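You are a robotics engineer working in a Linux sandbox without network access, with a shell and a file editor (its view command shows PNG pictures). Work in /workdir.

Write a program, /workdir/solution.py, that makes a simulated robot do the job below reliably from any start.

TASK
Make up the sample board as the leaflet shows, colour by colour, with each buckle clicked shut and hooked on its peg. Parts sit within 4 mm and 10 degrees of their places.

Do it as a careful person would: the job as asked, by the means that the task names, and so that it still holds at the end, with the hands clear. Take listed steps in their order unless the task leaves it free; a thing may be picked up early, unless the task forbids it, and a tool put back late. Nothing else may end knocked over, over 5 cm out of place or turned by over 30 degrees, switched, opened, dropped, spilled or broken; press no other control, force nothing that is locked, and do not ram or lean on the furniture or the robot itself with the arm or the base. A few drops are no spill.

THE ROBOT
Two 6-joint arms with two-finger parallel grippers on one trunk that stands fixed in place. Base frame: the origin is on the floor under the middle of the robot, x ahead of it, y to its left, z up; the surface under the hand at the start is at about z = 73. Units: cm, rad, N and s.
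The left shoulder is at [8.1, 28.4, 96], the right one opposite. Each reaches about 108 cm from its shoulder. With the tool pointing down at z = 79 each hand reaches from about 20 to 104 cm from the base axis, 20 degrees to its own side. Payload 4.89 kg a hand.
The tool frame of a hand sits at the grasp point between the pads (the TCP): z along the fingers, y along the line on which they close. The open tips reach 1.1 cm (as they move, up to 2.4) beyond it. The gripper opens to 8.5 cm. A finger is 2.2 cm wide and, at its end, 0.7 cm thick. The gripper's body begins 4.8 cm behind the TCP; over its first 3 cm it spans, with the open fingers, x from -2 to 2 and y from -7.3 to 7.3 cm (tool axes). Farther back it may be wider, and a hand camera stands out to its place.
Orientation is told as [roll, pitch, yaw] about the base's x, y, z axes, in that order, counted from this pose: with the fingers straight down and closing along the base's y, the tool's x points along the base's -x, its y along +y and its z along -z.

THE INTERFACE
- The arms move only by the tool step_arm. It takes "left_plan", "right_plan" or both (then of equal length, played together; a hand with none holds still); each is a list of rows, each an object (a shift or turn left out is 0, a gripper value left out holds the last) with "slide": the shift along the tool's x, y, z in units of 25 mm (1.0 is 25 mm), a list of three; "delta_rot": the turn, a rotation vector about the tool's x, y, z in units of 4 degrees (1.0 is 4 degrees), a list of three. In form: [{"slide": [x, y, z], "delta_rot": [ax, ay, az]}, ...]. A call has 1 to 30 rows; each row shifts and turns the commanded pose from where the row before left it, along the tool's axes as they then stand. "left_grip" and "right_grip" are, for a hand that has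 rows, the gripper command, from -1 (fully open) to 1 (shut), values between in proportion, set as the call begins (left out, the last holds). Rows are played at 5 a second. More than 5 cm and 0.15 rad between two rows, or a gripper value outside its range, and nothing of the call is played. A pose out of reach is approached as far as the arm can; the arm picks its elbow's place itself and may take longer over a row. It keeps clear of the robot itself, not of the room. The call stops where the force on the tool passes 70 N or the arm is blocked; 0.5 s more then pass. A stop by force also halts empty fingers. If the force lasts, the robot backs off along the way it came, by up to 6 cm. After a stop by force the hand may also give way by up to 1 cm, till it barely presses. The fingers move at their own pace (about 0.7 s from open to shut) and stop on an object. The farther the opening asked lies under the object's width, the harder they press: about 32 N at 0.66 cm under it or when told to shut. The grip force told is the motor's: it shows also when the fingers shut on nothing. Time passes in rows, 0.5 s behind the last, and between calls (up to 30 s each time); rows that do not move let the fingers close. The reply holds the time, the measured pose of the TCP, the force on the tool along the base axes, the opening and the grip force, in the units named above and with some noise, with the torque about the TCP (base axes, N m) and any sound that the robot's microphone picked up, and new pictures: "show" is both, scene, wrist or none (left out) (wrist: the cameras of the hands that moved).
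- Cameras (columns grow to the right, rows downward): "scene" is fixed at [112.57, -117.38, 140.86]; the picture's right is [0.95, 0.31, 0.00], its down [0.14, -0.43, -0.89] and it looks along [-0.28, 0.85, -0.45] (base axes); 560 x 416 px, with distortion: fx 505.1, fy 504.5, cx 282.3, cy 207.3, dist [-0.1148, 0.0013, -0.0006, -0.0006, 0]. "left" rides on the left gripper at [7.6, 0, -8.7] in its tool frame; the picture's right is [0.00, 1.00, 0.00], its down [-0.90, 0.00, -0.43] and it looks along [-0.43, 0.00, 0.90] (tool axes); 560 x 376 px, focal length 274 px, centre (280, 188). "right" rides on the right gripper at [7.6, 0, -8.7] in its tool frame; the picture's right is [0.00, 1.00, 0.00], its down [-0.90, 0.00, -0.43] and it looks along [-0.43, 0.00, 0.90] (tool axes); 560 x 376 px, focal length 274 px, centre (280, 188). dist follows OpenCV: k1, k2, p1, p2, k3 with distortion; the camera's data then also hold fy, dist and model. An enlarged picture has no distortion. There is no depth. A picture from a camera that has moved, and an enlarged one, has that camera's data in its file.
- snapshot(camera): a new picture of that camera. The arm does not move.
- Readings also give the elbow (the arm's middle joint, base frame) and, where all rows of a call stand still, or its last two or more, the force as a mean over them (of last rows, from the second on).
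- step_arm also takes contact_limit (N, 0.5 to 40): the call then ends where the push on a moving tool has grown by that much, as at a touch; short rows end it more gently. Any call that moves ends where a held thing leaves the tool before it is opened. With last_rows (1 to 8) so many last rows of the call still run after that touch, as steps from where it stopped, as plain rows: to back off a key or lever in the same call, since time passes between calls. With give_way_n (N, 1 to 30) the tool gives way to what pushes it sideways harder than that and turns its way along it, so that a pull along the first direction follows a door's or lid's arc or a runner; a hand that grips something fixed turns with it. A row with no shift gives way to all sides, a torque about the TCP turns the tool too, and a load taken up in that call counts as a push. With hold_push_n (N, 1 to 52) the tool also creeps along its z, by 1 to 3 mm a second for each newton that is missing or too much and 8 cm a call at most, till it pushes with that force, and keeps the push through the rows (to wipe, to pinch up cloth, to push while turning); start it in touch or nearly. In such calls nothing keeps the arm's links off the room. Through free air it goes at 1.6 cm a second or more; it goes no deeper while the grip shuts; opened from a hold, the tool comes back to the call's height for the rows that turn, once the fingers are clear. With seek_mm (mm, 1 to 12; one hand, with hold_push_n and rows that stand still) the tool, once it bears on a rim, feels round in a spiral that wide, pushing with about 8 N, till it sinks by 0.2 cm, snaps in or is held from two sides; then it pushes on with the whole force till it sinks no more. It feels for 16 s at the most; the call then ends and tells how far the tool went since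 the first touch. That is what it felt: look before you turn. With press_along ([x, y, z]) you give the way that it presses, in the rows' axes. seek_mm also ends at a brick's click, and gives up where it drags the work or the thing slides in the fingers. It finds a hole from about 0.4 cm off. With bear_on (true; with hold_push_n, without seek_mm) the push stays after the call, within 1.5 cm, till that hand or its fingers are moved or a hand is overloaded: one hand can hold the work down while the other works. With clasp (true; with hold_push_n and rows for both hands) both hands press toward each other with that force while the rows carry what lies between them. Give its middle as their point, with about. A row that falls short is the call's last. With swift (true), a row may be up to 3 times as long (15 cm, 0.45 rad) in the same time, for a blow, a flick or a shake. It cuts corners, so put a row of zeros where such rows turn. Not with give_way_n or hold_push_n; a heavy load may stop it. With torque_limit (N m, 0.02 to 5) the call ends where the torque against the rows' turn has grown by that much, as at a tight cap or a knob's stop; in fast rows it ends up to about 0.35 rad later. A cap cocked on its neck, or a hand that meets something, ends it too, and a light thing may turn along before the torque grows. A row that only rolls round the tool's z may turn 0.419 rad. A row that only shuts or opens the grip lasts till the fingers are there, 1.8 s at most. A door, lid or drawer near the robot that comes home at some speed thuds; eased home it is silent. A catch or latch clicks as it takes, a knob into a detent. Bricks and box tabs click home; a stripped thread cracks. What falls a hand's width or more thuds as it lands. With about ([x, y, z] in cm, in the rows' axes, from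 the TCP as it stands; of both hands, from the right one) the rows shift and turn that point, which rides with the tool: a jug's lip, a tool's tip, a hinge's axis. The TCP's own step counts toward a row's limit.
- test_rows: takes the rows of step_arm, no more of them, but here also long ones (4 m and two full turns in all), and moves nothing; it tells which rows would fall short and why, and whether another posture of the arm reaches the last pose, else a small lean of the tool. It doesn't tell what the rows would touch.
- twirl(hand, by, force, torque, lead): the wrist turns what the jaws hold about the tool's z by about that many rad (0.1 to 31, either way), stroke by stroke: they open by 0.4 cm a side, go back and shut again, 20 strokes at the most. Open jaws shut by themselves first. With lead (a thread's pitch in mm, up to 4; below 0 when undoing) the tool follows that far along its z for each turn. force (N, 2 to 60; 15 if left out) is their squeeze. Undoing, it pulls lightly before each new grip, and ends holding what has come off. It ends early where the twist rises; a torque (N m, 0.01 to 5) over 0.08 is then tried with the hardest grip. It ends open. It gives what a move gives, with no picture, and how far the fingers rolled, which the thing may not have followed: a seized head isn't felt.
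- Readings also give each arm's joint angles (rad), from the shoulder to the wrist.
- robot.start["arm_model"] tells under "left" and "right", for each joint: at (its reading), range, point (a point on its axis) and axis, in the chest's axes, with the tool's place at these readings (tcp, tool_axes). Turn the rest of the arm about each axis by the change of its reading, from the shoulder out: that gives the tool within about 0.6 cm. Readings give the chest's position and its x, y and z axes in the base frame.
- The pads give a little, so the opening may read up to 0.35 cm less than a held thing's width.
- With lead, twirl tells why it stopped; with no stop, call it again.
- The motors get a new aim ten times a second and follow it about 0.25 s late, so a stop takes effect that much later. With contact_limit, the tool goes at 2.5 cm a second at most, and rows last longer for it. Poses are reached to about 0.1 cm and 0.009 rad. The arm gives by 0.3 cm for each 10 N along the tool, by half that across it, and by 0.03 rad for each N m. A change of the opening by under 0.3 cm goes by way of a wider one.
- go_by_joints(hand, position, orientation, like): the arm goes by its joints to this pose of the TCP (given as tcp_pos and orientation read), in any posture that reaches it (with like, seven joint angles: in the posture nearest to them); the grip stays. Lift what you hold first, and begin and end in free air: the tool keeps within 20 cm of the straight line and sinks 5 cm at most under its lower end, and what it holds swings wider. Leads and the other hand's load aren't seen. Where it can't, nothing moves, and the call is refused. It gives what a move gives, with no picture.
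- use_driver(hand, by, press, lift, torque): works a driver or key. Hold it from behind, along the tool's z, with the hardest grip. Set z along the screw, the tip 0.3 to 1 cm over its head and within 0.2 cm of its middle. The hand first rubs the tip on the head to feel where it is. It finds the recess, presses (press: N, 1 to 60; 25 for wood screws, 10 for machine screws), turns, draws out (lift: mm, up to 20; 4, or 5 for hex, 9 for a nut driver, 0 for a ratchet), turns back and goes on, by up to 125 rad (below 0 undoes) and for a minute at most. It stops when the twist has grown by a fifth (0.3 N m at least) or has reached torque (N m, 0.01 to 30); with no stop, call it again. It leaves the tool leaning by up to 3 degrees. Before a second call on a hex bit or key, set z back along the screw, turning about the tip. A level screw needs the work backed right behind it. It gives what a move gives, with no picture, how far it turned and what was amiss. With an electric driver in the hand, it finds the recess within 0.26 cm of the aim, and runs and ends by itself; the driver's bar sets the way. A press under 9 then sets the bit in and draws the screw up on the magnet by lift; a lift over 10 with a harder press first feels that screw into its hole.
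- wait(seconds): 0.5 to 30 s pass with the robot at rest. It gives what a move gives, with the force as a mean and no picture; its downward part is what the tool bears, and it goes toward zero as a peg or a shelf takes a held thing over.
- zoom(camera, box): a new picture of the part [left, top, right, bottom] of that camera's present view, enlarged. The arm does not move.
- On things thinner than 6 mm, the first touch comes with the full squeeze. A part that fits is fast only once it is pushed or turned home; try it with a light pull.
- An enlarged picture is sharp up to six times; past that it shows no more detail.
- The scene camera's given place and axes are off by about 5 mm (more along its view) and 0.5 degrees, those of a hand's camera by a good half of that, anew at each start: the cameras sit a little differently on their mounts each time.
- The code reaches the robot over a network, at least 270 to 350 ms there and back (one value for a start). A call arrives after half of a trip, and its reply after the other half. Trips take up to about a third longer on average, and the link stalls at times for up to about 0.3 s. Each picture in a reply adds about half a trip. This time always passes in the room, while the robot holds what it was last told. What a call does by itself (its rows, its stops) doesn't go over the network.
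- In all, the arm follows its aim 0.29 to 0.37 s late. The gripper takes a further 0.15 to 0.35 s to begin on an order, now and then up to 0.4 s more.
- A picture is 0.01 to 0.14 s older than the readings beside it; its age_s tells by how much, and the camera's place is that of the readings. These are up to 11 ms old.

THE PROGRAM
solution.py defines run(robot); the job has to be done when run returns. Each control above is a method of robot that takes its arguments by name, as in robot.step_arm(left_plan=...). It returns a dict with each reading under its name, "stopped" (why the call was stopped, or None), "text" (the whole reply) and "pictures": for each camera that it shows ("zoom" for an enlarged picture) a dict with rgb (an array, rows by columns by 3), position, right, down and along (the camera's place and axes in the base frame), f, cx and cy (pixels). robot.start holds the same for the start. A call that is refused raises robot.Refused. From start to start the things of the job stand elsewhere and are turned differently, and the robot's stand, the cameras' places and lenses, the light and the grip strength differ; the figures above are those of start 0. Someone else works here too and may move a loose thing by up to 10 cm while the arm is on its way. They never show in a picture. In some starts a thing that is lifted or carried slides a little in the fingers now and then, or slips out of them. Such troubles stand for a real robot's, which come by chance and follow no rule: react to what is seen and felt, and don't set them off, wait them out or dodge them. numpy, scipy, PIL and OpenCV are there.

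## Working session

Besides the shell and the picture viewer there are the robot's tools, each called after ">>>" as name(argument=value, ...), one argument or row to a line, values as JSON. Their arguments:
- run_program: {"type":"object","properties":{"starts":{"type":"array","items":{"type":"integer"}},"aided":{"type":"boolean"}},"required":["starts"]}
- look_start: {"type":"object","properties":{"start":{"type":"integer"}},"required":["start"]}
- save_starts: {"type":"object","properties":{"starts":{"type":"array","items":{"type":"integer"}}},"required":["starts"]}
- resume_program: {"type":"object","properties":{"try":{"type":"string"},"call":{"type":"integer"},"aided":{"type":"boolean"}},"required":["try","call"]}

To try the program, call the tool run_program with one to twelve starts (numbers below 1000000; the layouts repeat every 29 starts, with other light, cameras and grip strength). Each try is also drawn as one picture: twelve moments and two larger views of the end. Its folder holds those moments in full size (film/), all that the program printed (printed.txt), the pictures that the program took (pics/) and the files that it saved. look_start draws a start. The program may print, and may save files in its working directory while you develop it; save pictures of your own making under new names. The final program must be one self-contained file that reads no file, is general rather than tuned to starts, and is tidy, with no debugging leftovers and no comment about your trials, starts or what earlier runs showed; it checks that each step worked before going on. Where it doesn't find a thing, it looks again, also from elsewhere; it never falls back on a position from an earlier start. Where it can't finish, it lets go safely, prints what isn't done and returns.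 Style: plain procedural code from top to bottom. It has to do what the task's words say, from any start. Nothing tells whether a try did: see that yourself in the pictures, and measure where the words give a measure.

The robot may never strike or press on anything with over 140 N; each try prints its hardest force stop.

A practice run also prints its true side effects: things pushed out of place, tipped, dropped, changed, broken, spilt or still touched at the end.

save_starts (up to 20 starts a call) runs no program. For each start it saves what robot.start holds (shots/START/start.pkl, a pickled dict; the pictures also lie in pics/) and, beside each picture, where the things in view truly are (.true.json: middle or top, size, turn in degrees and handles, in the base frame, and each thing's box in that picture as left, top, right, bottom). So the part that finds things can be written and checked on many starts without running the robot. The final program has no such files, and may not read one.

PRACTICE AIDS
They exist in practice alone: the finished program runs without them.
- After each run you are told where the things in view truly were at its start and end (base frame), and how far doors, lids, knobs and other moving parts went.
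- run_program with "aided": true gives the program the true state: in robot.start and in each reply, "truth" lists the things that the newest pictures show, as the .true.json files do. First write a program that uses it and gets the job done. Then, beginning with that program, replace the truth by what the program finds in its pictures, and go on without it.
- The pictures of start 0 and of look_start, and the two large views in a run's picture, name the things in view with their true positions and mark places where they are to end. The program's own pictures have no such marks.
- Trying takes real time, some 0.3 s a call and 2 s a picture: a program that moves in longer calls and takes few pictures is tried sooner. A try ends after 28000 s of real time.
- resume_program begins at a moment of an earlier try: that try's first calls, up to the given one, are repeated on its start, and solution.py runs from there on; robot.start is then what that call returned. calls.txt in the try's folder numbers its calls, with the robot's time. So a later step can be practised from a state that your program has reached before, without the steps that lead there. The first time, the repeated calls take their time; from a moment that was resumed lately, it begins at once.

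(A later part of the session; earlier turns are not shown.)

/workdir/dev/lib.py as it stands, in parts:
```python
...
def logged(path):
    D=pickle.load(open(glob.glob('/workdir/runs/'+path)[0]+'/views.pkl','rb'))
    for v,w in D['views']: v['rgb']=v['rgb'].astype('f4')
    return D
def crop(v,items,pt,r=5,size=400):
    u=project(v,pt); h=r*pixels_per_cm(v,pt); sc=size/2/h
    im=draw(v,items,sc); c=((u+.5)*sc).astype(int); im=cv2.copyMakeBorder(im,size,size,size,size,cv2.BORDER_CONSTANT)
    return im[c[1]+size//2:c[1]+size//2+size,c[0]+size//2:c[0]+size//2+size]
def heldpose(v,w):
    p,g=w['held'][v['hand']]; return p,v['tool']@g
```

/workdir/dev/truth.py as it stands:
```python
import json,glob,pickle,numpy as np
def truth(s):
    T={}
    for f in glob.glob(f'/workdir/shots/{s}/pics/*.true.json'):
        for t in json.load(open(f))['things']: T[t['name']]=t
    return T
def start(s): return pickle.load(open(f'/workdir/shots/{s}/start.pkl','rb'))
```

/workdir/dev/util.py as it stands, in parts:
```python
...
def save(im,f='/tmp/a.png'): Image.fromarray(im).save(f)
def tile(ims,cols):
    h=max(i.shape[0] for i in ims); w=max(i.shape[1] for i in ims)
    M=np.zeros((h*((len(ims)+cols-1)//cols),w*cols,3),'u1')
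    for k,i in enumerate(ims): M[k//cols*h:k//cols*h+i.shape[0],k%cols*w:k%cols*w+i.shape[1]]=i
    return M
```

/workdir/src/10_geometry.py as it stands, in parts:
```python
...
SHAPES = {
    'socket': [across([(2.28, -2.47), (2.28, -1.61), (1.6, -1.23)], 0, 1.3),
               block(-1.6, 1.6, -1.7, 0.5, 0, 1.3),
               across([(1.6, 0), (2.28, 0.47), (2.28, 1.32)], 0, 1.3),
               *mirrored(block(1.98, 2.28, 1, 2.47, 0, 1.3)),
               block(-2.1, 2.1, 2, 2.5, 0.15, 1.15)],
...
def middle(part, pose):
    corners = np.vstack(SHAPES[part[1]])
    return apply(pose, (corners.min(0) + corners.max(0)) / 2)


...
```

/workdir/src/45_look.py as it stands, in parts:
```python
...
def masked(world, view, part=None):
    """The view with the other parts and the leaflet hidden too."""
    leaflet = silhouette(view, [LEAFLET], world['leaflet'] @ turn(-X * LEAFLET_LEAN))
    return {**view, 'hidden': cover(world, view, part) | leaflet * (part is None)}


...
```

```bash
cd /workdir; cut -c1-200 runs/015_start0/log.txt
```

```text
   7.9 c4 v0 leaflet [96.86  2.16] 1.0
  30.9 c16 v4 cal right 0.02 [86.04 -3.47] -47.39
  65.3 c30 v8 cal left 0.057 [86.06 -3.46] -47.37
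  88.9 c42 v12 cal left 0.013 [86.04 -3.45] -47.4
 105.5 c47 v13 scan ['red socket', 'green socket', 'black clip']
 114.0 c50 v14 confirm black clip [0.78] err [-0.1   0.02  0.05] yaw 0 tilt 90/0
 118.3 c53 v15 scan ['black toggle', 'yellow clip', 'red toggle']
 130.6 c59 v17 confirm black toggle [0.96, 0.96] err [-0.01  0.07 -0.  ] yaw -0 tilt 0/0
 137.3 c62 v18 scan ['yellow toggle', 'red clip']
 144.7 c65 v19 scan ['green clip', 'yellow socket', 'green toggle']
 160.0 c69 v20 scan ['blue sign', 'black socket']
 166.5 c72 v21 confirm black socket [0.85, 0.5, 0.58] err [-0.04  0.01  0.05] yaw -1 tilt 90/0
 166.5 c72 v21 PLAN ('yellow socket', 'left', 'cost 0.0 lean 0', False) 0.2s
 176.4 c77 v22  part yellow socket [0.97, 0.56, 0.61] moved [0.03 0.04] err [ 0.01 -0.04  0.05] yaw -0 tilt 90/0
 185.5 c81 v22   settle 0.1 [ 0.06 -0.09  0.03] [ 0.03  0.   -0.1 ] [-0.07 -0.04  0.06] [0.02 0.01 0.01]
 195.4 c87 v23  board [0.76] [ 0.   -0.01] 0.09
 197.2 c89 v24  grip 0.93 0.96 slid [ 0.01 -0.01  0.04] [ 0.   0.2 -0. ] err [ 0.    0.   -0.04] yaw -0 tilt 90/0
 204.1 c92 v24   settle 0.05 [0.06 0.07 0.04] [-0.02 -0.04 -0.04] [-0.02 -0.03 -0.04]
 204.1 c93 v24   ! stopped in row 12 (left hand): touch [array([ 0.4, -0.7,  0.2])]
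 207.3 c93 v24  fit_in True [-0.06  0.06 -0.02] [ 0.4 -0.7  0.2]
 214.3 c98 v25  board [0.79] [ 0.03 -0.  ] -0.07
 214.3 c98 v25  part yellow socket [0.96] moved [-0.01 -0.01] err [0.06 0.04 0.06] yaw -0 tilt 90/0
 214.3 c98 v25 SEATED yellow socket [-0.09  0.05] 0.2
 214.3 c98 v25 PLAN ('black socket', 'right', 'cost 0.3 lean 15', False) 0.2s
 237.7 c106 v26  part black socket [0.9] moved [-0.04 -0.12] err [-0.08 -0.11  0.05] yaw -0 tilt 90/0
 246.8 c110 v26   settle 0.1 [0.06 0.04 0.13] [-0.06  0.11 -0.07] [-0.   -0.07  0.04]
 258.8 c116 v27  board [0.82] [-0.01 -0.05] 0.03
 260.5 c118 v28  grip 0.94 0.79 slid [-0.02  0.01  0.04] [-0.   0.   0.1] err [-0.09 -0.06 -0.09] yaw -0 tilt 91/0
 267.5 c122 v28   ! stopped in row 11 (right hand): touch [array([0.6, 0.4, 0. ])]
 270.6 c122 v28  fit_in True [ 0.07  0.04 -0.02] [0.6 0.4 0. ]
 277.1 c127 v29  board [0.77] [-0.02  0.  ] 0.03
 277.1 c127 v29  part black socket [0.62] moved [-0.07 -0.03] err [-0.1  -0.13  0.06] yaw -0 tilt 90/0
 277.1 c127 v29 SEATED black socket [ 0.06 -0.04] 0.3
 277.1 c127 v29 PLAN ('red socket', 'right', 'cost 1.0 lean 30', False) 0.1s
 285.2 c132 v30  part red socket [0.88, 0.44, 0.37] moved [ 0.   -0.06] err [-0.1  -0.03  0.05] yaw 0 tilt 90/0
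 292.7 c135 v30   settle 0.1 [0.14 0.09 0.14] [-0.06  0.03 -0.1 ] [ 0.03 -0.03  0.  ]
 304.9 c141 v31  board [0.88] [-0.02 -0.06] -0.09
 306.6 c143 v32  grip 0.88 0.94 slid [-0.01 -0.    0.02] [-0.   0.1  0. ] err [-0.09 -0.1  -0.06] yaw 0 tilt 90/0
 312.0 c146 v32   ! stopped in row 12 (right hand): touch [array([0.2, 0.5, 1. ])]
 315.2 c146 v32  fit_in True [0.02 0.02 0.01] [0.2 0.5 1. ]
 321.8 c151 v33  board [0.81] [0.02 0.04] -0.02
 321.8 c151 v33  part red socket [0.67] moved [-0.02  0.  ] err [-0.09 -0.08  0.06] yaw 0 tilt 90/0
 321.8 c151 v33 SEATED red socket [-0.02 -0.03] -0.5
 321.8 c151 v33 PLAN ('green socket', 'right', 'cost 1.0 lean 35', False) 0.1s
 330.9 c156 v34  part green socket [0.91, 0.5, 0.53] moved [ 0.01 -0.08] err [-0.09 -0.08  0.05] yaw 0 tilt 90/0
 347.3 c164 v35  board [0.81] [0.02 0.02] 0.02
 349.0 c166 v36  grip 0.86 0.94 slid [ 0.02 -0.    0.03] [ 0.   0.1 -0. ] err [-0.15 -0.12  0.04] yaw -1 tilt 89/1
 362.3 c173 v36   settle 0.05 [-0.19 -0.01  0.07] [-0.06 -0.07 -0.04] [ 0.03 -0.04 -0.05] [ 0.01  0.05 -0.02] [0.02 0.07 0.07] [ 0.02 -0.02 -0.04]
 362.3 c174 v36   ! stopped in row 6 (right hand): touch [array([-1.4,  0.2, -0.5])]
 364.3 c174 v36  fit_in False [ 0.03 -0.03  0.89] [-1.4  0.2 -0.5]
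 369.3 c178 v37  board [0.78] [-0.01 -0.01] 0.03
 371.0 c180 v38  grip 0.93 0.9 slid [-0.    0.    0.02] [-0.  0. -0.] err [-0.14 -0.06  0.04] yaw -0 tilt 90/0
 374.8 c182 v38   ! stopped in row 12 (right hand): touch [array([ 0.5,  0.5, -0.5])]
 378.1 c182 v38  fit_in True [-0.02 -0.03 -0.01] [ 0.5  0.5 -0.5]
 384.6 c187 v39  board [0.79] [-0.01  0.02] -0.01
 384.6 c187 v39  part green socket [0.66] moved [-0.01  0.03] err [-0.04 -0.05  0.06] yaw -1 tilt 90/0
 384.6 c187 v39 SEATED green socket [-0.04 -0.04] -0.3
 384.6 c187 v39 PLAN ('red clip', 'right', 'cost 0.5 lean 0', False) 0.5s
 393.1 c192 v40  part red clip [0.82] moved [-0.02 -0.04] err [ 0.01 -0.07  0.05] yaw 0 tilt 90/0
 406.9 c199 v41  board [0.85] [ 0.   -0.03] 0.04
 408.7 c201 v42  grip 0.73 0.75 slid [-0.03  0.    0.02] [-0.   0.1  0. ] err [-0.09 -0.01 -0.04] yaw 0 tilt 90/0
 423.6 c209 v42   settle 0.05 [-0.11  0.02  0.06] [ 0.03 -0.07 -0.06] [-0.02  0.02 -0.04] [ 0.11  0.07 -0.06] [ 0.04 -0.06 -0.04] [ 0.03 -0.07  0.03] [-0.    0.04  0.04]
 423.6 c210 v42   ! stopped in row 11 (right hand): touch [array([ 0.4, -0.2,  0.7])]
 434.6 c215 v42   settle 0.05 [-0.13  0.12 -0.1 ] [ 0.04 -0.05  0.  ] [-0.    0.05  0.  ] [-0.    0.05  0.  ] [-0.    0.05  0.  ] [ 0.04 -0.02  0.01]
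 453.6 c223 v42  fit_in False [-0.07 -3.75  0.15] [-0.6  0.3 -0.5]
 458.8 c227 v43  board [0.39] [0. 0.] 0.0
 460.5 c229 v44  grip 0.73 0.71 slid [-0.02  0.    0.02] [-0.   0.1  0. ] err [-0.05 -0.06 -0.03] yaw 0 tilt 90/0
 469.6 c235 v46  board [0.87] [-0.02 -0.03] -0.02
 471.4 c237 v47  grip 0.72 0.83 slid [0.   0.01 0.02] [-0.   0.1 -0. ] err [-0.01 -0.01 -0.01] yaw 0 tilt 90/0
 481.5 c242 v47   settle 0.05 [ 0.05 -0.08 -0.01] [0.02 0.02 0.07] [-0.07 -0.02 -0.03] [ 0.03  0.03 -0.03]
 481.5 c243 v47   ! stopped in row 11 (right hand): touch [array([0.1, 0.3, 1.2])]
 492.1 c247 v47   !  heard: snap [array([-1.8,  0.5, -0.3])]
 493.9 c247 v47  fit_in True [0.04 0.18 0.06] [-1.8  0.5 -0.3]
 500.5 c252 v48  board [0.87] [0.02 0.05] -0.38
 500.5 c252 v48  part red clip [0.79] moved [-0.04 -0.  ] err [ 0.01 -0.06 -0.04] yaw 0 tilt 90/0
 500.5 c252 v48 SEATED red clip [0.02 0.03] -0.4
 500.5 c252 v48 PLAN ('yellow clip', 'right', 'cost 0.5 lean 0', False) 0.4s
 509.6 c257 v49  part yellow clip [0.84] moved [-0.05 -0.1 ] err [-0.04 -0.02  0.05] yaw -0 tilt 90/0
 526.1 c265 v50  board [0.93] [-0.02  0.02] 0.02
 527.8 c267 v51  grip 0.66 0.68 slid [-0.    0.    0.02] [-0.   0.1 -0. ] err [-0.1  -0.08 -0.03] yaw 0 tilt 90/0
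 533.0 c270 v51   ! stopped in row 11 (right hand): touch [array([ 0.6, -0.5,  0.3])]
 542.4 c274 v51   settle 0.05 [ 0.1   0.01 -0.1 ] [ 0.01 -0.04 -0.02] [-0.03  0.06 -0.02] [-0.01 -0.05 -0.02] [-0.02  0.04 -0.03]
 546.0 c276 v51   !  heard: snap [array([-1.9, -2.3, -0.2])]
 548.2 c276 v51  fit_in True [-0.02  0.06  0.06] [-1.9 -2.3 -0.2]
 554.7 c281 v52  board [0.94] [-0.  0.] -0.05
 554.7 c281 v52  part yellow clip [0.91] moved [-0.03  0.01] err [-0.05 -0.04 -0.04] yaw 1 tilt 90/0
 554.7 c281 v52 SEATED yellow clip [-0.04  0.03] 0.2
 554.7 c281 v52 PLAN ('green clip', 'right', 'cost 0.6 lean 0', False) 0.2s
 563.0 c286 v53  part green clip [0.89] moved [-0.03 -0.01] err [-0.   -0.02  0.05] yaw 0 tilt 90/0
 578.6 c293 v54  board [0.94] [-0.    0.01] 0.0
 580.4 c295 v55  grip 0.61 0.67 slid [0.   0.   0.03] [-0.   0.1  0. ] err [-0.    0.04 -0.03] yaw 0 tilt 90/0
 592.0 c301 v55   settle 0.05 [-0.03 -0.28 -0.06] [-0.    0.06  0.05] [ 0.01 -0.03 -0.08] [-0.01  0.06  0.03] [-0.01  0.06 -0.  ] [ 0.03 -0.02 -0.  ]
 601.7 c306 v55   settle 0.05 [ 0.01 -0.06 -0.1 ] [ 0.02 -0.   -0.07] [ 0.02  0.01 -0.08] [ 0.01  0.01 -0.07] [0.01 0.02 0.01]
 607.7 c309 v55   !  heard: snap [array([-2.4, -2. , -1.7])]
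 609.5 c309 v55  fit_in True [-0.03  0.07  0.03] [-2.4 -2.  -1.7]
 616.0 c314 v56  board [0.93] [ 0.   -0.01] 0.04
 616.0 c314 v56  part green clip [0.84] moved [-0.02  0.01] err [-0.06  0.01 -0.04] yaw -0 tilt 90/0
 616.0 c314 v56 SEATED green clip [-0.06  0.06] 0.4
 616.0 c314 v56 PLAN ('black clip', 'right', 'cost 0.7 lean 5', False) 0.1s
 626.8 c319 v57  part black clip [0.86] moved [0.1  0.05] err [-0.    0.07  0.05] yaw 0 tilt 90/0
 643.9 c328 v58  board [0.95] [0.   0.12] 0.08
 645.6 c330 v59  grip 0.85 0.82 slid [0.08 0.02 0.05] [-0.  -0.1  0.1] err [ 0.03  0.02 -0.  ] yaw -0 tilt 90/0
 660.5 c338 v59   settle 0.05 [0.09 0.15 0.06] [0.03 0.02 0.05] [-0.09 -0.01 -0.05] [ 0.03  0.05 -0.08] [ 0.07 -0.06  0.03] [-0.08  0.02  0.04] [-0.04 -0.09 -0.09]
 660.5 c339 v59   ! stopped in row 10 (right hand): touch [array([-0.1,  0. ,  0. ])]
 672.9 c345 v59   settle 0.05 [-0.01  0.13 -0.1 ] [ 0.04  0.07 -0.03] [-0.03 -0.08 -0.02] [0.04 0.06 0.07] [-0.08  0.03 -0.04] [ 0.06 -0.05  0.06] [-0.05  0.02 -0.06]
 680.6 c349 v59   !  heard: snap [array([-3. , -2.8,  0.2])]
 682.4 c349 v59  fit_in True [0.01 0.35 0.14] [-3.  -2.8  0.2]
 688.9 c354 v60  board [0.76] [0.05 0.16] 0.69
 688.9 c354 v60  part black clip [0.78] moved [ 0.   -0.01] err [ 0.09  0.03 -0.04] yaw -0 tilt 90/0
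 688.9 c354 v60 SEATED black clip [-0.06  0.05] -0.6
 703.8 c360 v62 confirm red toggle [0.95, 0.96] err [ 0.03  0.03 -0.  ] yaw 1 tilt 0/0
 726.8 c370 v65 confirm yellow toggle [0.98, 0.96, 0.99] err [ 0.06  0.02 -0.  ] yaw 4 tilt 0/0
 733.7 c373 v66 confirm green toggle [0.9] err [ 0.08  0.03 -0.  ] yaw -2 tilt 0/0
 733.7 c373 v66 PLAN ('red toggle', 'right', 'cost 0.6 lean 10', False) 2.3s
 747.7 c378 v67  part red toggle [0.98] moved [ 0.   -0.03] err [ 0.03  0.01 -0.  ] yaw 1 tilt 0/0
 771.5 c387 v68  board [0.9] [-0.04 -0.01] -0.0
 773.2 c389 v69 TROUBLE check_grip the red toggle is not seen in the fingers
 784.5 c393 v70  grip 0.62 0.65 slid [0.02 0.   0.01] [-0. -0. -0.] err [-0.01 -0.07  0.02] yaw -0 tilt 0/0
 784.5 c394 v70   ! stopped in row 13 (right hand): touch [array([0.1, 0.3, 0.8])]
 806.1 c403 v72 confirm red toggle [0.99, 0.99] err [-0.01  0.08 -0.  ] yaw 0 tilt 0/0
 806.1 c403 v72 PLAN ('red toggle', 'left', 'cost 0.4 lean 0', False) 2.4s
 827.8 c410 v73  part red toggle [0.97] moved [ 0.06 -0.01] err [ 0.05  0.07 -0.  ] yaw 0 tilt 0/0
 845.6 c419 v74  board [0.88] [-0.03 -0.08] -0.14
 847.3 c421 v75  grip 0.68 0.68 slid [ 0.01 -0.    0.01] [ 0. -0. -0.] err [-0.    0.01  0.01] yaw -1 tilt 1/0
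 857.4 c426 v75   settle 0.05 [-0.01 -0.26  0.06] [ 0.02  0.08 -0.02] [ 0.04 -0.02 -0.03] [ 0.04 -0.02 -0.02]
 857.4 c427 v75   ! stopped in row 12 (left hand): touch [array([ 0.1, -0.4,  0.4])]
 861.0 c427 v75  fit_in True [-0.05 -0.02  0.  ] [ 0.1 -0.4  0.4]
 867.4 c432 v76  board [0.84] [0.02 0.01] 0.11
 867.4 c432 v76  part red toggle [0.73] moved [-0.01 -0.06] err [-0.04 -0.02  0.01] yaw 0 tilt 0/0
 867.4 c432 v76 SEATED red toggle [-0.01 -0.05] -0.2
 867.4 c432 v76 PLAN ('yellow toggle', 'right', 'cost 0.7 lean 10', False) 1.8s
 886.2 c438 v77  part yellow toggle [0.93] moved [-0.06  0.02] err [ 0.    0.04 -0.  ] yaw 4 tilt 0/0
 895.3 c442 v77   settle 0.1 [ 0.03 -0.23 -0.  ] [0.06 0.12 0.02] [-0.04 -0.03  0.01]
 906.2 c448 v78  board [0.77] [-0.04 -0.04] -0.07
 907.9 c450 v79  grip 0.57 0.75 slid [-0.13  0.01  0.39] [-0.   6.7 -0. ] err [ 0.27  0.29 -0.3 ] yaw 4 tilt 0/6
 913.5 c453 v79   ! stopped in row 9 (right hand): touch [array([1.3, 1.5, 1.2])]
 916.1 c453 v79  fit_in False [-0.    0.13  0.5 ] [1.3 1.5 1.2]
 921.0 c457 v80  board [0.76] [0.03 0.02] 0.04
 922.8 c459 v81  grip 0.65 0.68 slid [-0.  0.  0.] [-0. -0. -0.] err [ 0.32  0.33 -0.28] yaw 4 tilt 7/0
 929.7 c463 v81   ! stopped in row 9 (right hand): touch [array([0.6, 1. , 0.1])]
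 932.3 c463 v81  fit_in False [-0.    0.02  0.62] [0.6 1.  0.1]
 937.2 c467 v82  board [0.74] [-0.03 -0.  ] -0.06
 939.0 c469 v83  grip 0.72 0.72 slid [-0.  0.  0.] [-0. -0. -0.] err [ 0.33  0.34 -0.32] yaw 4 tilt 7/0
 949.0 c474 v83   settle 0.05 [-0.11  0.03  0.  ] [ 0.03 -0.05  0.  ] [ 0.03 -0.05  0.  ] [-0.02  0.06 -0.02] [ 0.01 -0.03  0.02]
 949.0 c475 v83   ! stopped in row 9 (right hand): touch [array([0.7, 1.4, 0.3])]
 951.6 c475 v83  fit_in False [0.01 0.17 0.46] [0.7 1.4 0.3]
 956.8 c479 v84  board [0.75] [ 0.03 -0.01] 0.04
 958.5 c481 v85  grip 0.7 0.68 slid [-0.  0.  0.] [-0. -0. -0.] err [ 0.25  0.29 -0.25] yaw 5 tilt 7/0
 965.5 c484 v85   settle 0.05 [-0.04  0.07 -0.1 ] [0.1  0.02 0.  ] [ 0.   -0.02  0.01]
 965.5 c485 v85   ! stopped in row 9 (right hand): touch [array([1.8, 0.4, 0.7])]
 968.1 c485 v85  fit_in False [-0.04  0.07  0.59] [1.8 0.4 0.7]
 973.0 c489 v86  board [0.74] [0.02 0.05] 0.01
 974.8 c491 v87  grip 0.7 0.7 slid [-0.  0.  0.] [-0. -0. -0.] err [ 0.34  0.26 -0.24] yaw 5 tilt 6/0
 981.7 c494 v87   settle 0.05 [-0.04  0.15 -0.05] [-0.1  -0.06 -0.03] [ 0.02 -0.01 -0.02]
 981.7 c495 v87   ! stopped in row 9 (right hand): touch [array([1. , 0. , 0.1])]
 984.2 c495 v87  fit_in False [-0.05  0.08  0.5 ] [1.  0.  0.1]
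 989.2 c499 v88  board [0.78] [-0.04 -0.02] -0.02
 990.9 c501 v89  grip 0.7 0.68 slid [0. 0. 0.] [-0. -0. -0.] err [ 0.3   0.34 -0.28] yaw 5 tilt 6/0
1004.2 c508 v89   settle 0.05 [ 0.07 -0.1  -0.03] [-0.06  0.07  0.05] [-0.03 -0.05  0.04] [-0.03 -0.05  0.03] [ 0.02  0.08 -0.04] [-0.03 -0.05 -0.05] [-0.04  0.05  0.03]
1004.2 c509 v89   ! stopped in row 9 (right hand): touch [array([0.7, 0.4, 0.2])]
1006.9 c509 v89  fit_in False [-0.01  0.16  0.46] [0.7 0.4 0.2]
1009.2 c510 v89 TROUBLE seat_part the yellow toggle does not go into its place as it is held
1013.8 c513 v90  grip 0.65 0.7 slid [0.01 0.   0.01] [-0. -0. -0.] err [ 0.01  0.44 -0.33] yaw 5 tilt 6/0
1035.6 c523 v92 confirm yellow toggle [1.0, 0.99] err [-0.02  0.07 -0.  ] yaw -0 tilt 0/0
1035.6 c523 v92 PLAN ('yellow toggle', 'right', 'cost 0.6 lean 10', False) 2.3s
1045.4 c528 v93  part yellow toggle [0.98] moved [ 0.01 -0.08] err [-0.02 -0.01 -0.  ] yaw -0 tilt 0/0
1061.3 c536 v94  board [0.77] [ 0.   -0.04] -0.02
1063.0 c538 v95  grip 0.65 0.7 slid [-0.02  0.   -0.01] [-0. -0.  0.] err [-0.03 -0.04  0.04] yaw -1 tilt 1/0
1076.2 c545 v95   settle 0.05 [0.06 0.04 0.17] [ 0.09  0.04 -0.04] [ 0.01 -0.09  0.  ] [-0.03 -0.02  0.07] [ 0.08  0.02 -0.05] [-0.03 -0.01 -0.06] [-0.03 -0.02 -0.06]
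1076.2 c546 v95   ! stopped in row 11 (right hand): touch [array([0.4, 0.3, 0.3])]
1079.2 c546 v95  fit_in True [0.   0.07 0.01] [0.4 0.3 0.3]
1085.7 c551 v96  board [0.7] [0.   0.03] -0.04
1085.7 c551 v96  part yellow toggle [0.82] moved [0.04 0.01] err [0.01 0.03 0.01] yaw -0 tilt 0/0
1085.7 c551 v96 SEATED yellow toggle [0.02 0.08] -0.2
1085.7 c551 v96 PLAN ('green toggle', 'right', 'cost 0.9 lean 20', False) 1.3s
1096.9 c556 v97  part green toggle [0.91] moved [-0.02  0.01] err [ 0.06  0.04 -0.  ] yaw -2 tilt 0/0
1112.9 c563 v98  board [0.8] [0.03 0.02] 0.08
1114.7 c565 v99  grip 0.68 0.8 slid [-0.08  0.    0.09] [-0.  -1.2  0. ] err [ 0.04 -0.03  0.03] yaw -2 tilt 1/1
1129.5 c573 v99   settle 0.05 [ 0.04 -0.05  0.08] [-0.01  0.05 -0.  ] [-0.01  0.05 -0.  ] [ 0.04 -0.04  0.01] [ 0.04 -0.04  0.01] [-0.05  0.03 -0.  ] [-0.04 -0.1  -0.  ]
1129.5 c574 v99   ! stopped in row 12 (right hand): touch [array([-0.1,  0. ,  1.4])]
1132.7 c574 v99  fit_in True [-0.02  0.1  -0.06] [-0.1  0.   1.4]
1139.2 c579 v100  board [0.7] [-0.01  0.04] -0.05
1139.2 c579 v100 TROUBLE check_part the green toggle is not where it should be
1148.3 c581 v100 END
```

```bash
cd /workdir; grep -v settle runs/015_start3/log.txt | cut -c1-170 | sed -n '/PLAN (.* clip/,$p' | grep -v "grip\| touch" | head -50
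```

```text
 300.1 c156 v30 PLAN ('red clip', 'left', 'cost 0.5 lean 0', False) 0.4s
 306.9 c161 v31  part red clip [0.82] moved [-0.06  0.02] err [-0.01  0.06  0.05] yaw -0 tilt 90/0
 322.3 c169 v32  board [0.93] [ 0.06 -0.04] -0.06
 358.5 c187 v33  fit_in False [-0.05 -3.49  0.03] [ 0.1  0.6 -0.3]
 363.5 c191 v34  board [0.35] [-0.  0.] -0.0
 376.4 c199 v37  board [0.95] [0.05 0.01] 0.03
 406.8 c213 v38  fit_in False [-0.01 -3.58  0.08] [ 0.2 -0.2  0.1]
 411.9 c217 v39  board [0.88] [-0.02  0.47] -1.49
 451.3 c237 v40  fit_in False [-0.   -3.53  0.15] [ 0.2 -0.3 -0.6]
 456.4 c241 v41  board [0.39] [0. 0.] 0.0
 469.3 c249 v44  board [0.93] [ 0.02 -0.03] -0.09
 500.9 c264 v45  fit_in False [-0.   -3.55  0.1 ] [-0.8  0.7 -1. ]
 503.2 c265 v45 TROUBLE seat_part the red clip does not go into its place as it is held
 516.6 c272 v46 PLAN ('red clip', 'left', 'cost 0.5 lean 0', False) 0.4s
 522.3 c277 v47  part red clip [0.81] moved [-0.01  0.02] err [-0.01  0.06  0.05] yaw -0 tilt 90/0
 536.3 c284 v48  board [0.53] [0. 0.] -0.0
 549.8 c292 v51  board [0.93] [ 0.01 -0.03] 0.02
 584.0 c309 v52  fit_in False [-0.03 -3.67  0.16] [ 0.5 -0.2 -0.2]
 589.1 c313 v53  board [0.65] [-0.05  0.41] -1.44
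 616.6 c328 v54   !  heard: snap [array([ 0.2, -4.7,  1. ])]
 618.3 c328 v54  fit_in True [0.04 0.77 0.23] [ 0.2 -4.7  1. ]
 625.3 c333 v55  board [0.24] [0. 0.] 0.0
 625.3 c333 v55  part red clip [0.75] moved [-0.06 -0.02] err [-0.04  0.05 -0.04] yaw 1 tilt 90/0
 625.3 c333 v55 TROUBLE check_seat the red clip does not sit right
 625.3 c333 v55 PLAN ('green clip', 'left', 'cost 0.5 lean 0', False) 0.4s
 633.8 c338 v56  part green clip [0.81] moved [-0.03  0.05] err [-0.01  0.01  0.05] yaw -0 tilt 90/0
 650.6 c346 v57  board [0.4] [0. 0.] 0.0
 664.0 c354 v60  board [0.99] [-0.01 -0.04] 0.07
 683.2 c364 v61   !  heard: snap [array([-0.5, -4. ,  0.4])]
 685.0 c364 v61  fit_in True [-0.02  0.13  0.07] [-0.5 -4.   0.4]
 691.9 c369 v62  board [0.81] [-0.02  0.09] 0.11
 691.9 c369 v62  part green clip [0.83] moved [-0.1   0.01] err [-0.07 -0.01 -0.04] yaw -0 tilt 90/0
 691.9 c369 v62 SEATED green clip [-0.1   0.04] 0.0
 691.9 c369 v62 PLAN ('red clip', 'left', 'cost 0.5 lean 35', False) 0.3s
 698.8 c374 v63  part red clip [0.89] moved [ 0.03 -0.01] err [-0.    0.04 -0.04] yaw -1 tilt 90/0
 712.0 c381 v64  board [0.84] [ 0.05 -0.03] 0.0
 749.5 c400 v65  fit_in False [-0.02 -3.55  0.02] [ 0.4 -0.1  0. ]
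 754.5 c404 v66  board [0.0] [0. 0.] -0.0
 769.9 c412 v69  board [0.87] [ 0.01 -0.01] -0.1
 807.7 c431 v70  fit_in False [ 0.01 -3.67  0.03] [ 0.9 -0.1 -0.2]
 812.8 c435 v71  board [0.0] [ 0. -0.] -0.0
 828.6 c443 v74  board [0.9] [-0.    0.04] -0.09
 860.2 c458 v75  fit_in False [-0.02 -3.46  0.  ] [-0.9 -0.4 -1.5]
 865.4 c462 v76  board [0.0] [ 0. -0.] -0.0
 874.1 c467 v78 TROUBLE seat_part the red clip does not go into its place as it is held
 878.6 c468 v78 END
```

```bash
cd /workdir; cat > /tmp/t.py <<'E'
import sys; sys.path.insert(0,'/workdir/dev')
from lib import *
ims=[]
D=logged('015_start0'); V=D['views']
for k in (69,75,79,99):
    v,w=V[k]; p,P=heldpose(v,w); m=masked(w,v,p); m['rgb']=v['rgb']*(1-.35*m['hidden'][...,None]); ims.append(crop(m,[(SHAPES[p[1]],P)],middle(p,P),2.6,400))
for k,p in ((76,('red','toggle')),(96,('yellow','toggle')),(100,('green','toggle'))):
    v,w=V[k]; P=w['parts'][p]; m=masked(w,v,p); m['rgb']=v['rgb']*(1-.35*m['hidden'][...,None]); ims.append(crop(m,[(SHAPES[p[1]],P)],middle(p,P),3,400))
v,w=V[77]; p=('yellow','toggle'); P=w['parts'][p]; ims.append(crop(v,[(SHAPES[p[1]],P)],middle(p,P),2.6,400))
save(tile(ims,4))
E
OMP_NUM_THREADS=1 python3 /tmp/t.py
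```

```text
(no output)
```

View /tmp/a.png

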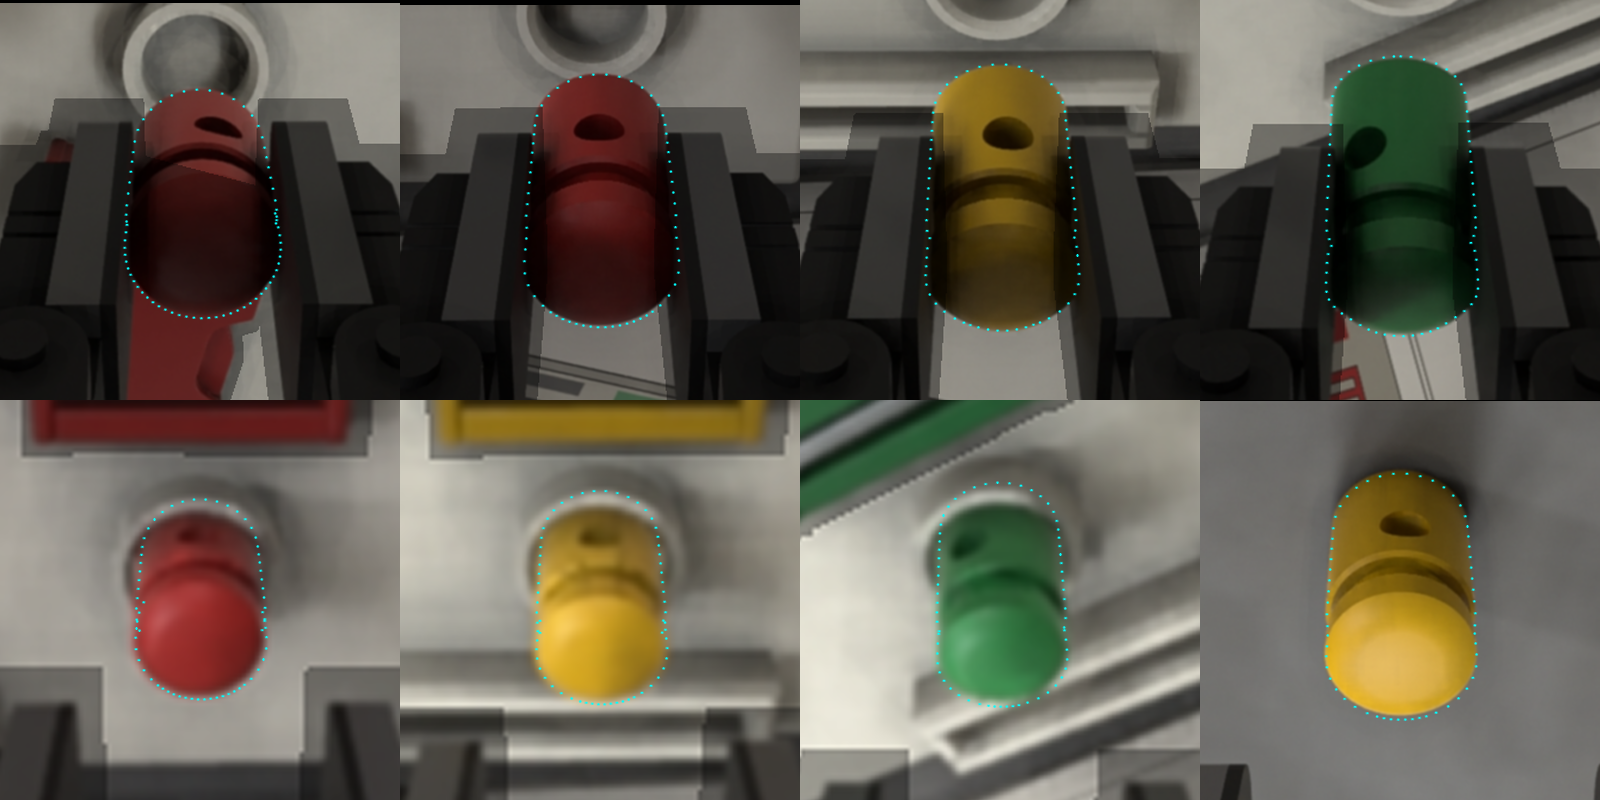

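```bash
cd /workdir; f=$(grep -l "heard: snap" runs/00[6-9]*/printed.txt); echo $f; grep -B16 -A3 "heard: snap" $f | cut -c1-140 | tail -24; grep -n "SEATED\|fit_in\|TROUBLE" runs/015_start3/log.txt | head -14 | cut -c1-120; sed -n '168,190p' runs/015_start3/calls.txt | cut -c1-200
```

```text
runs/007_start1/printed.txt
goto right [ 70.923 -18.22   76.67 ] err [ 0.047  0.08  -0.04 ] [0.001 0.005 0.003] F [0.1, 0.5, -1.0] t 84.3
goto right [ 70.923 -18.22   76.67 ] err [ 0.047 -0.04   0.08 ] [ 0.002 -0.004 -0.006] F [0.2, 0.0, 0.4] t 85.5
0 [0.025 0.353 0.11 ] [-0.194  0.471 -0.1  ] []
1 [-0.094  0.658  0.11 ] [ 0.444  0.055 -0.1  ] []
2 [-0.139  0.869  0.09 ] [ 0.693 -0.499  0.7  ] []
3 [-0.086  1.169  0.1  ] [-0.305  0.638 -0.7  ] []
4 [-0.139  1.374  0.08 ] [0.    0.361 0.   ] []
5 [-0.1    1.676  0.08 ] [ 1.082 -0.361  0.2  ] []
6 [-0.13   1.884  0.1  ] [ 0.361 -0.361  0.6  ] []
7 [-0.083  2.192  0.2  ] [-1.082 -0.721  0.3  ] []
8 [-0.039  2.486  0.08 ] [ 1.054 -0.86   0.   ] []
9 [0.006 2.78  0.07 ] [ 0.693 -1.22   0.1  ] []
10 [0.011 3.024 0.07 ] [-0.86  -0.693 -0.3  ] []
11 [-0.078  3.337  0.11 ] [0.61  0.527 0.4  ] []
12 [-0.042  3.482  0.1  ] [0.361 0.361 0.3  ] []
13 [-0.083  3.634  0.11 ] [ 0.416 -4.049  0.2  ] []
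14 [0.006 3.898 0.13 ] [ 0.028 -4.549  1.1  ] ['heard: snap']
15 [0.    4.122 0.13 ] [ 0.361 -4.327  1.1  ] []
16 [-0.014  4.341  0.08 ] [ 0.582 -3.938  0.2  ] []
17 [0.003 4.533 0.03 ] [-0.222 -4.715  0.8  ] []
16: 122.0 c59 v15  fit_in True [ 0.06  0.01 -0.03] [ 0.5 -0.4  0.8]
19: 128.3 c64 v16 SEATED yellow socket [0.04 0.01] -0.0
26: 172.4 c86 v19  fit_in True [ 0.07  0.01 -0.03] [0.2 0.1 0.4]
29: 178.6 c91 v20 SEATED black socket [0.06 0.03] -0.0
35: 211.7 c109 v23  fit_in True [ 0.    0.06 -0.01] [-0.6 -0.4  1.6]
38: 218.6 c114 v24 SEATED green socket [-0.04  0.03] 0.0
49: 293.7 c151 v29  fit_in True [-0.04  0.03  0.04] [ 0.  -0.3 -0.2]
52: 300.1 c156 v30 SEATED red socket [-0.03  0.05] 0.2
59: 358.5 c187 v33  fit_in False [-0.05 -3.49  0.03] [ 0.1  0.6 -0.3]
65: 406.8 c213 v38  fit_in False [-0.01 -3.58  0.08] [ 0.2 -0.2  0.1]
70: 451.3 c237 v40  fit_in False [-0.   -3.53  0.15] [ 0.2 -0.3 -0.6]
77: 500.9 c264 v45  fit_in False [-0.   -3.55  0.1 ] [-0.8  0.7 -1. ]
78: 503.2 c265 v45 TROUBLE seat_part the red clip does not go into its place as it is held
89: 584.0 c309 v52  fit_in False [-0.03 -3.67  0.16] [ 0.5 -0.2 -0.2]
168 322.3 s step_arm
169 322.6 s snapshot
170 324.0 s step_arm
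171 324.3 s zoom
172 327.6 s step_arm
173 330.6 s step_arm
174 332.2 s step_arm
175 333.7 s step_arm
176 335.2 s step_arm
177 336.8 s step_arm
178 338.3 s step_arm
179 339.8 s step_arm
180 343.3 s step_arm
181 345.7 s step_arm
182 347.2 s step_arm
183 348.9 s step_arm
184 350.5 s step_arm
185 352.2 s step_arm
186 354.0 s step_arm
187 358.5 s step_arm
188 360.9 s step_arm
189 362.4 s step_arm
190 363.5 s step_arm
```

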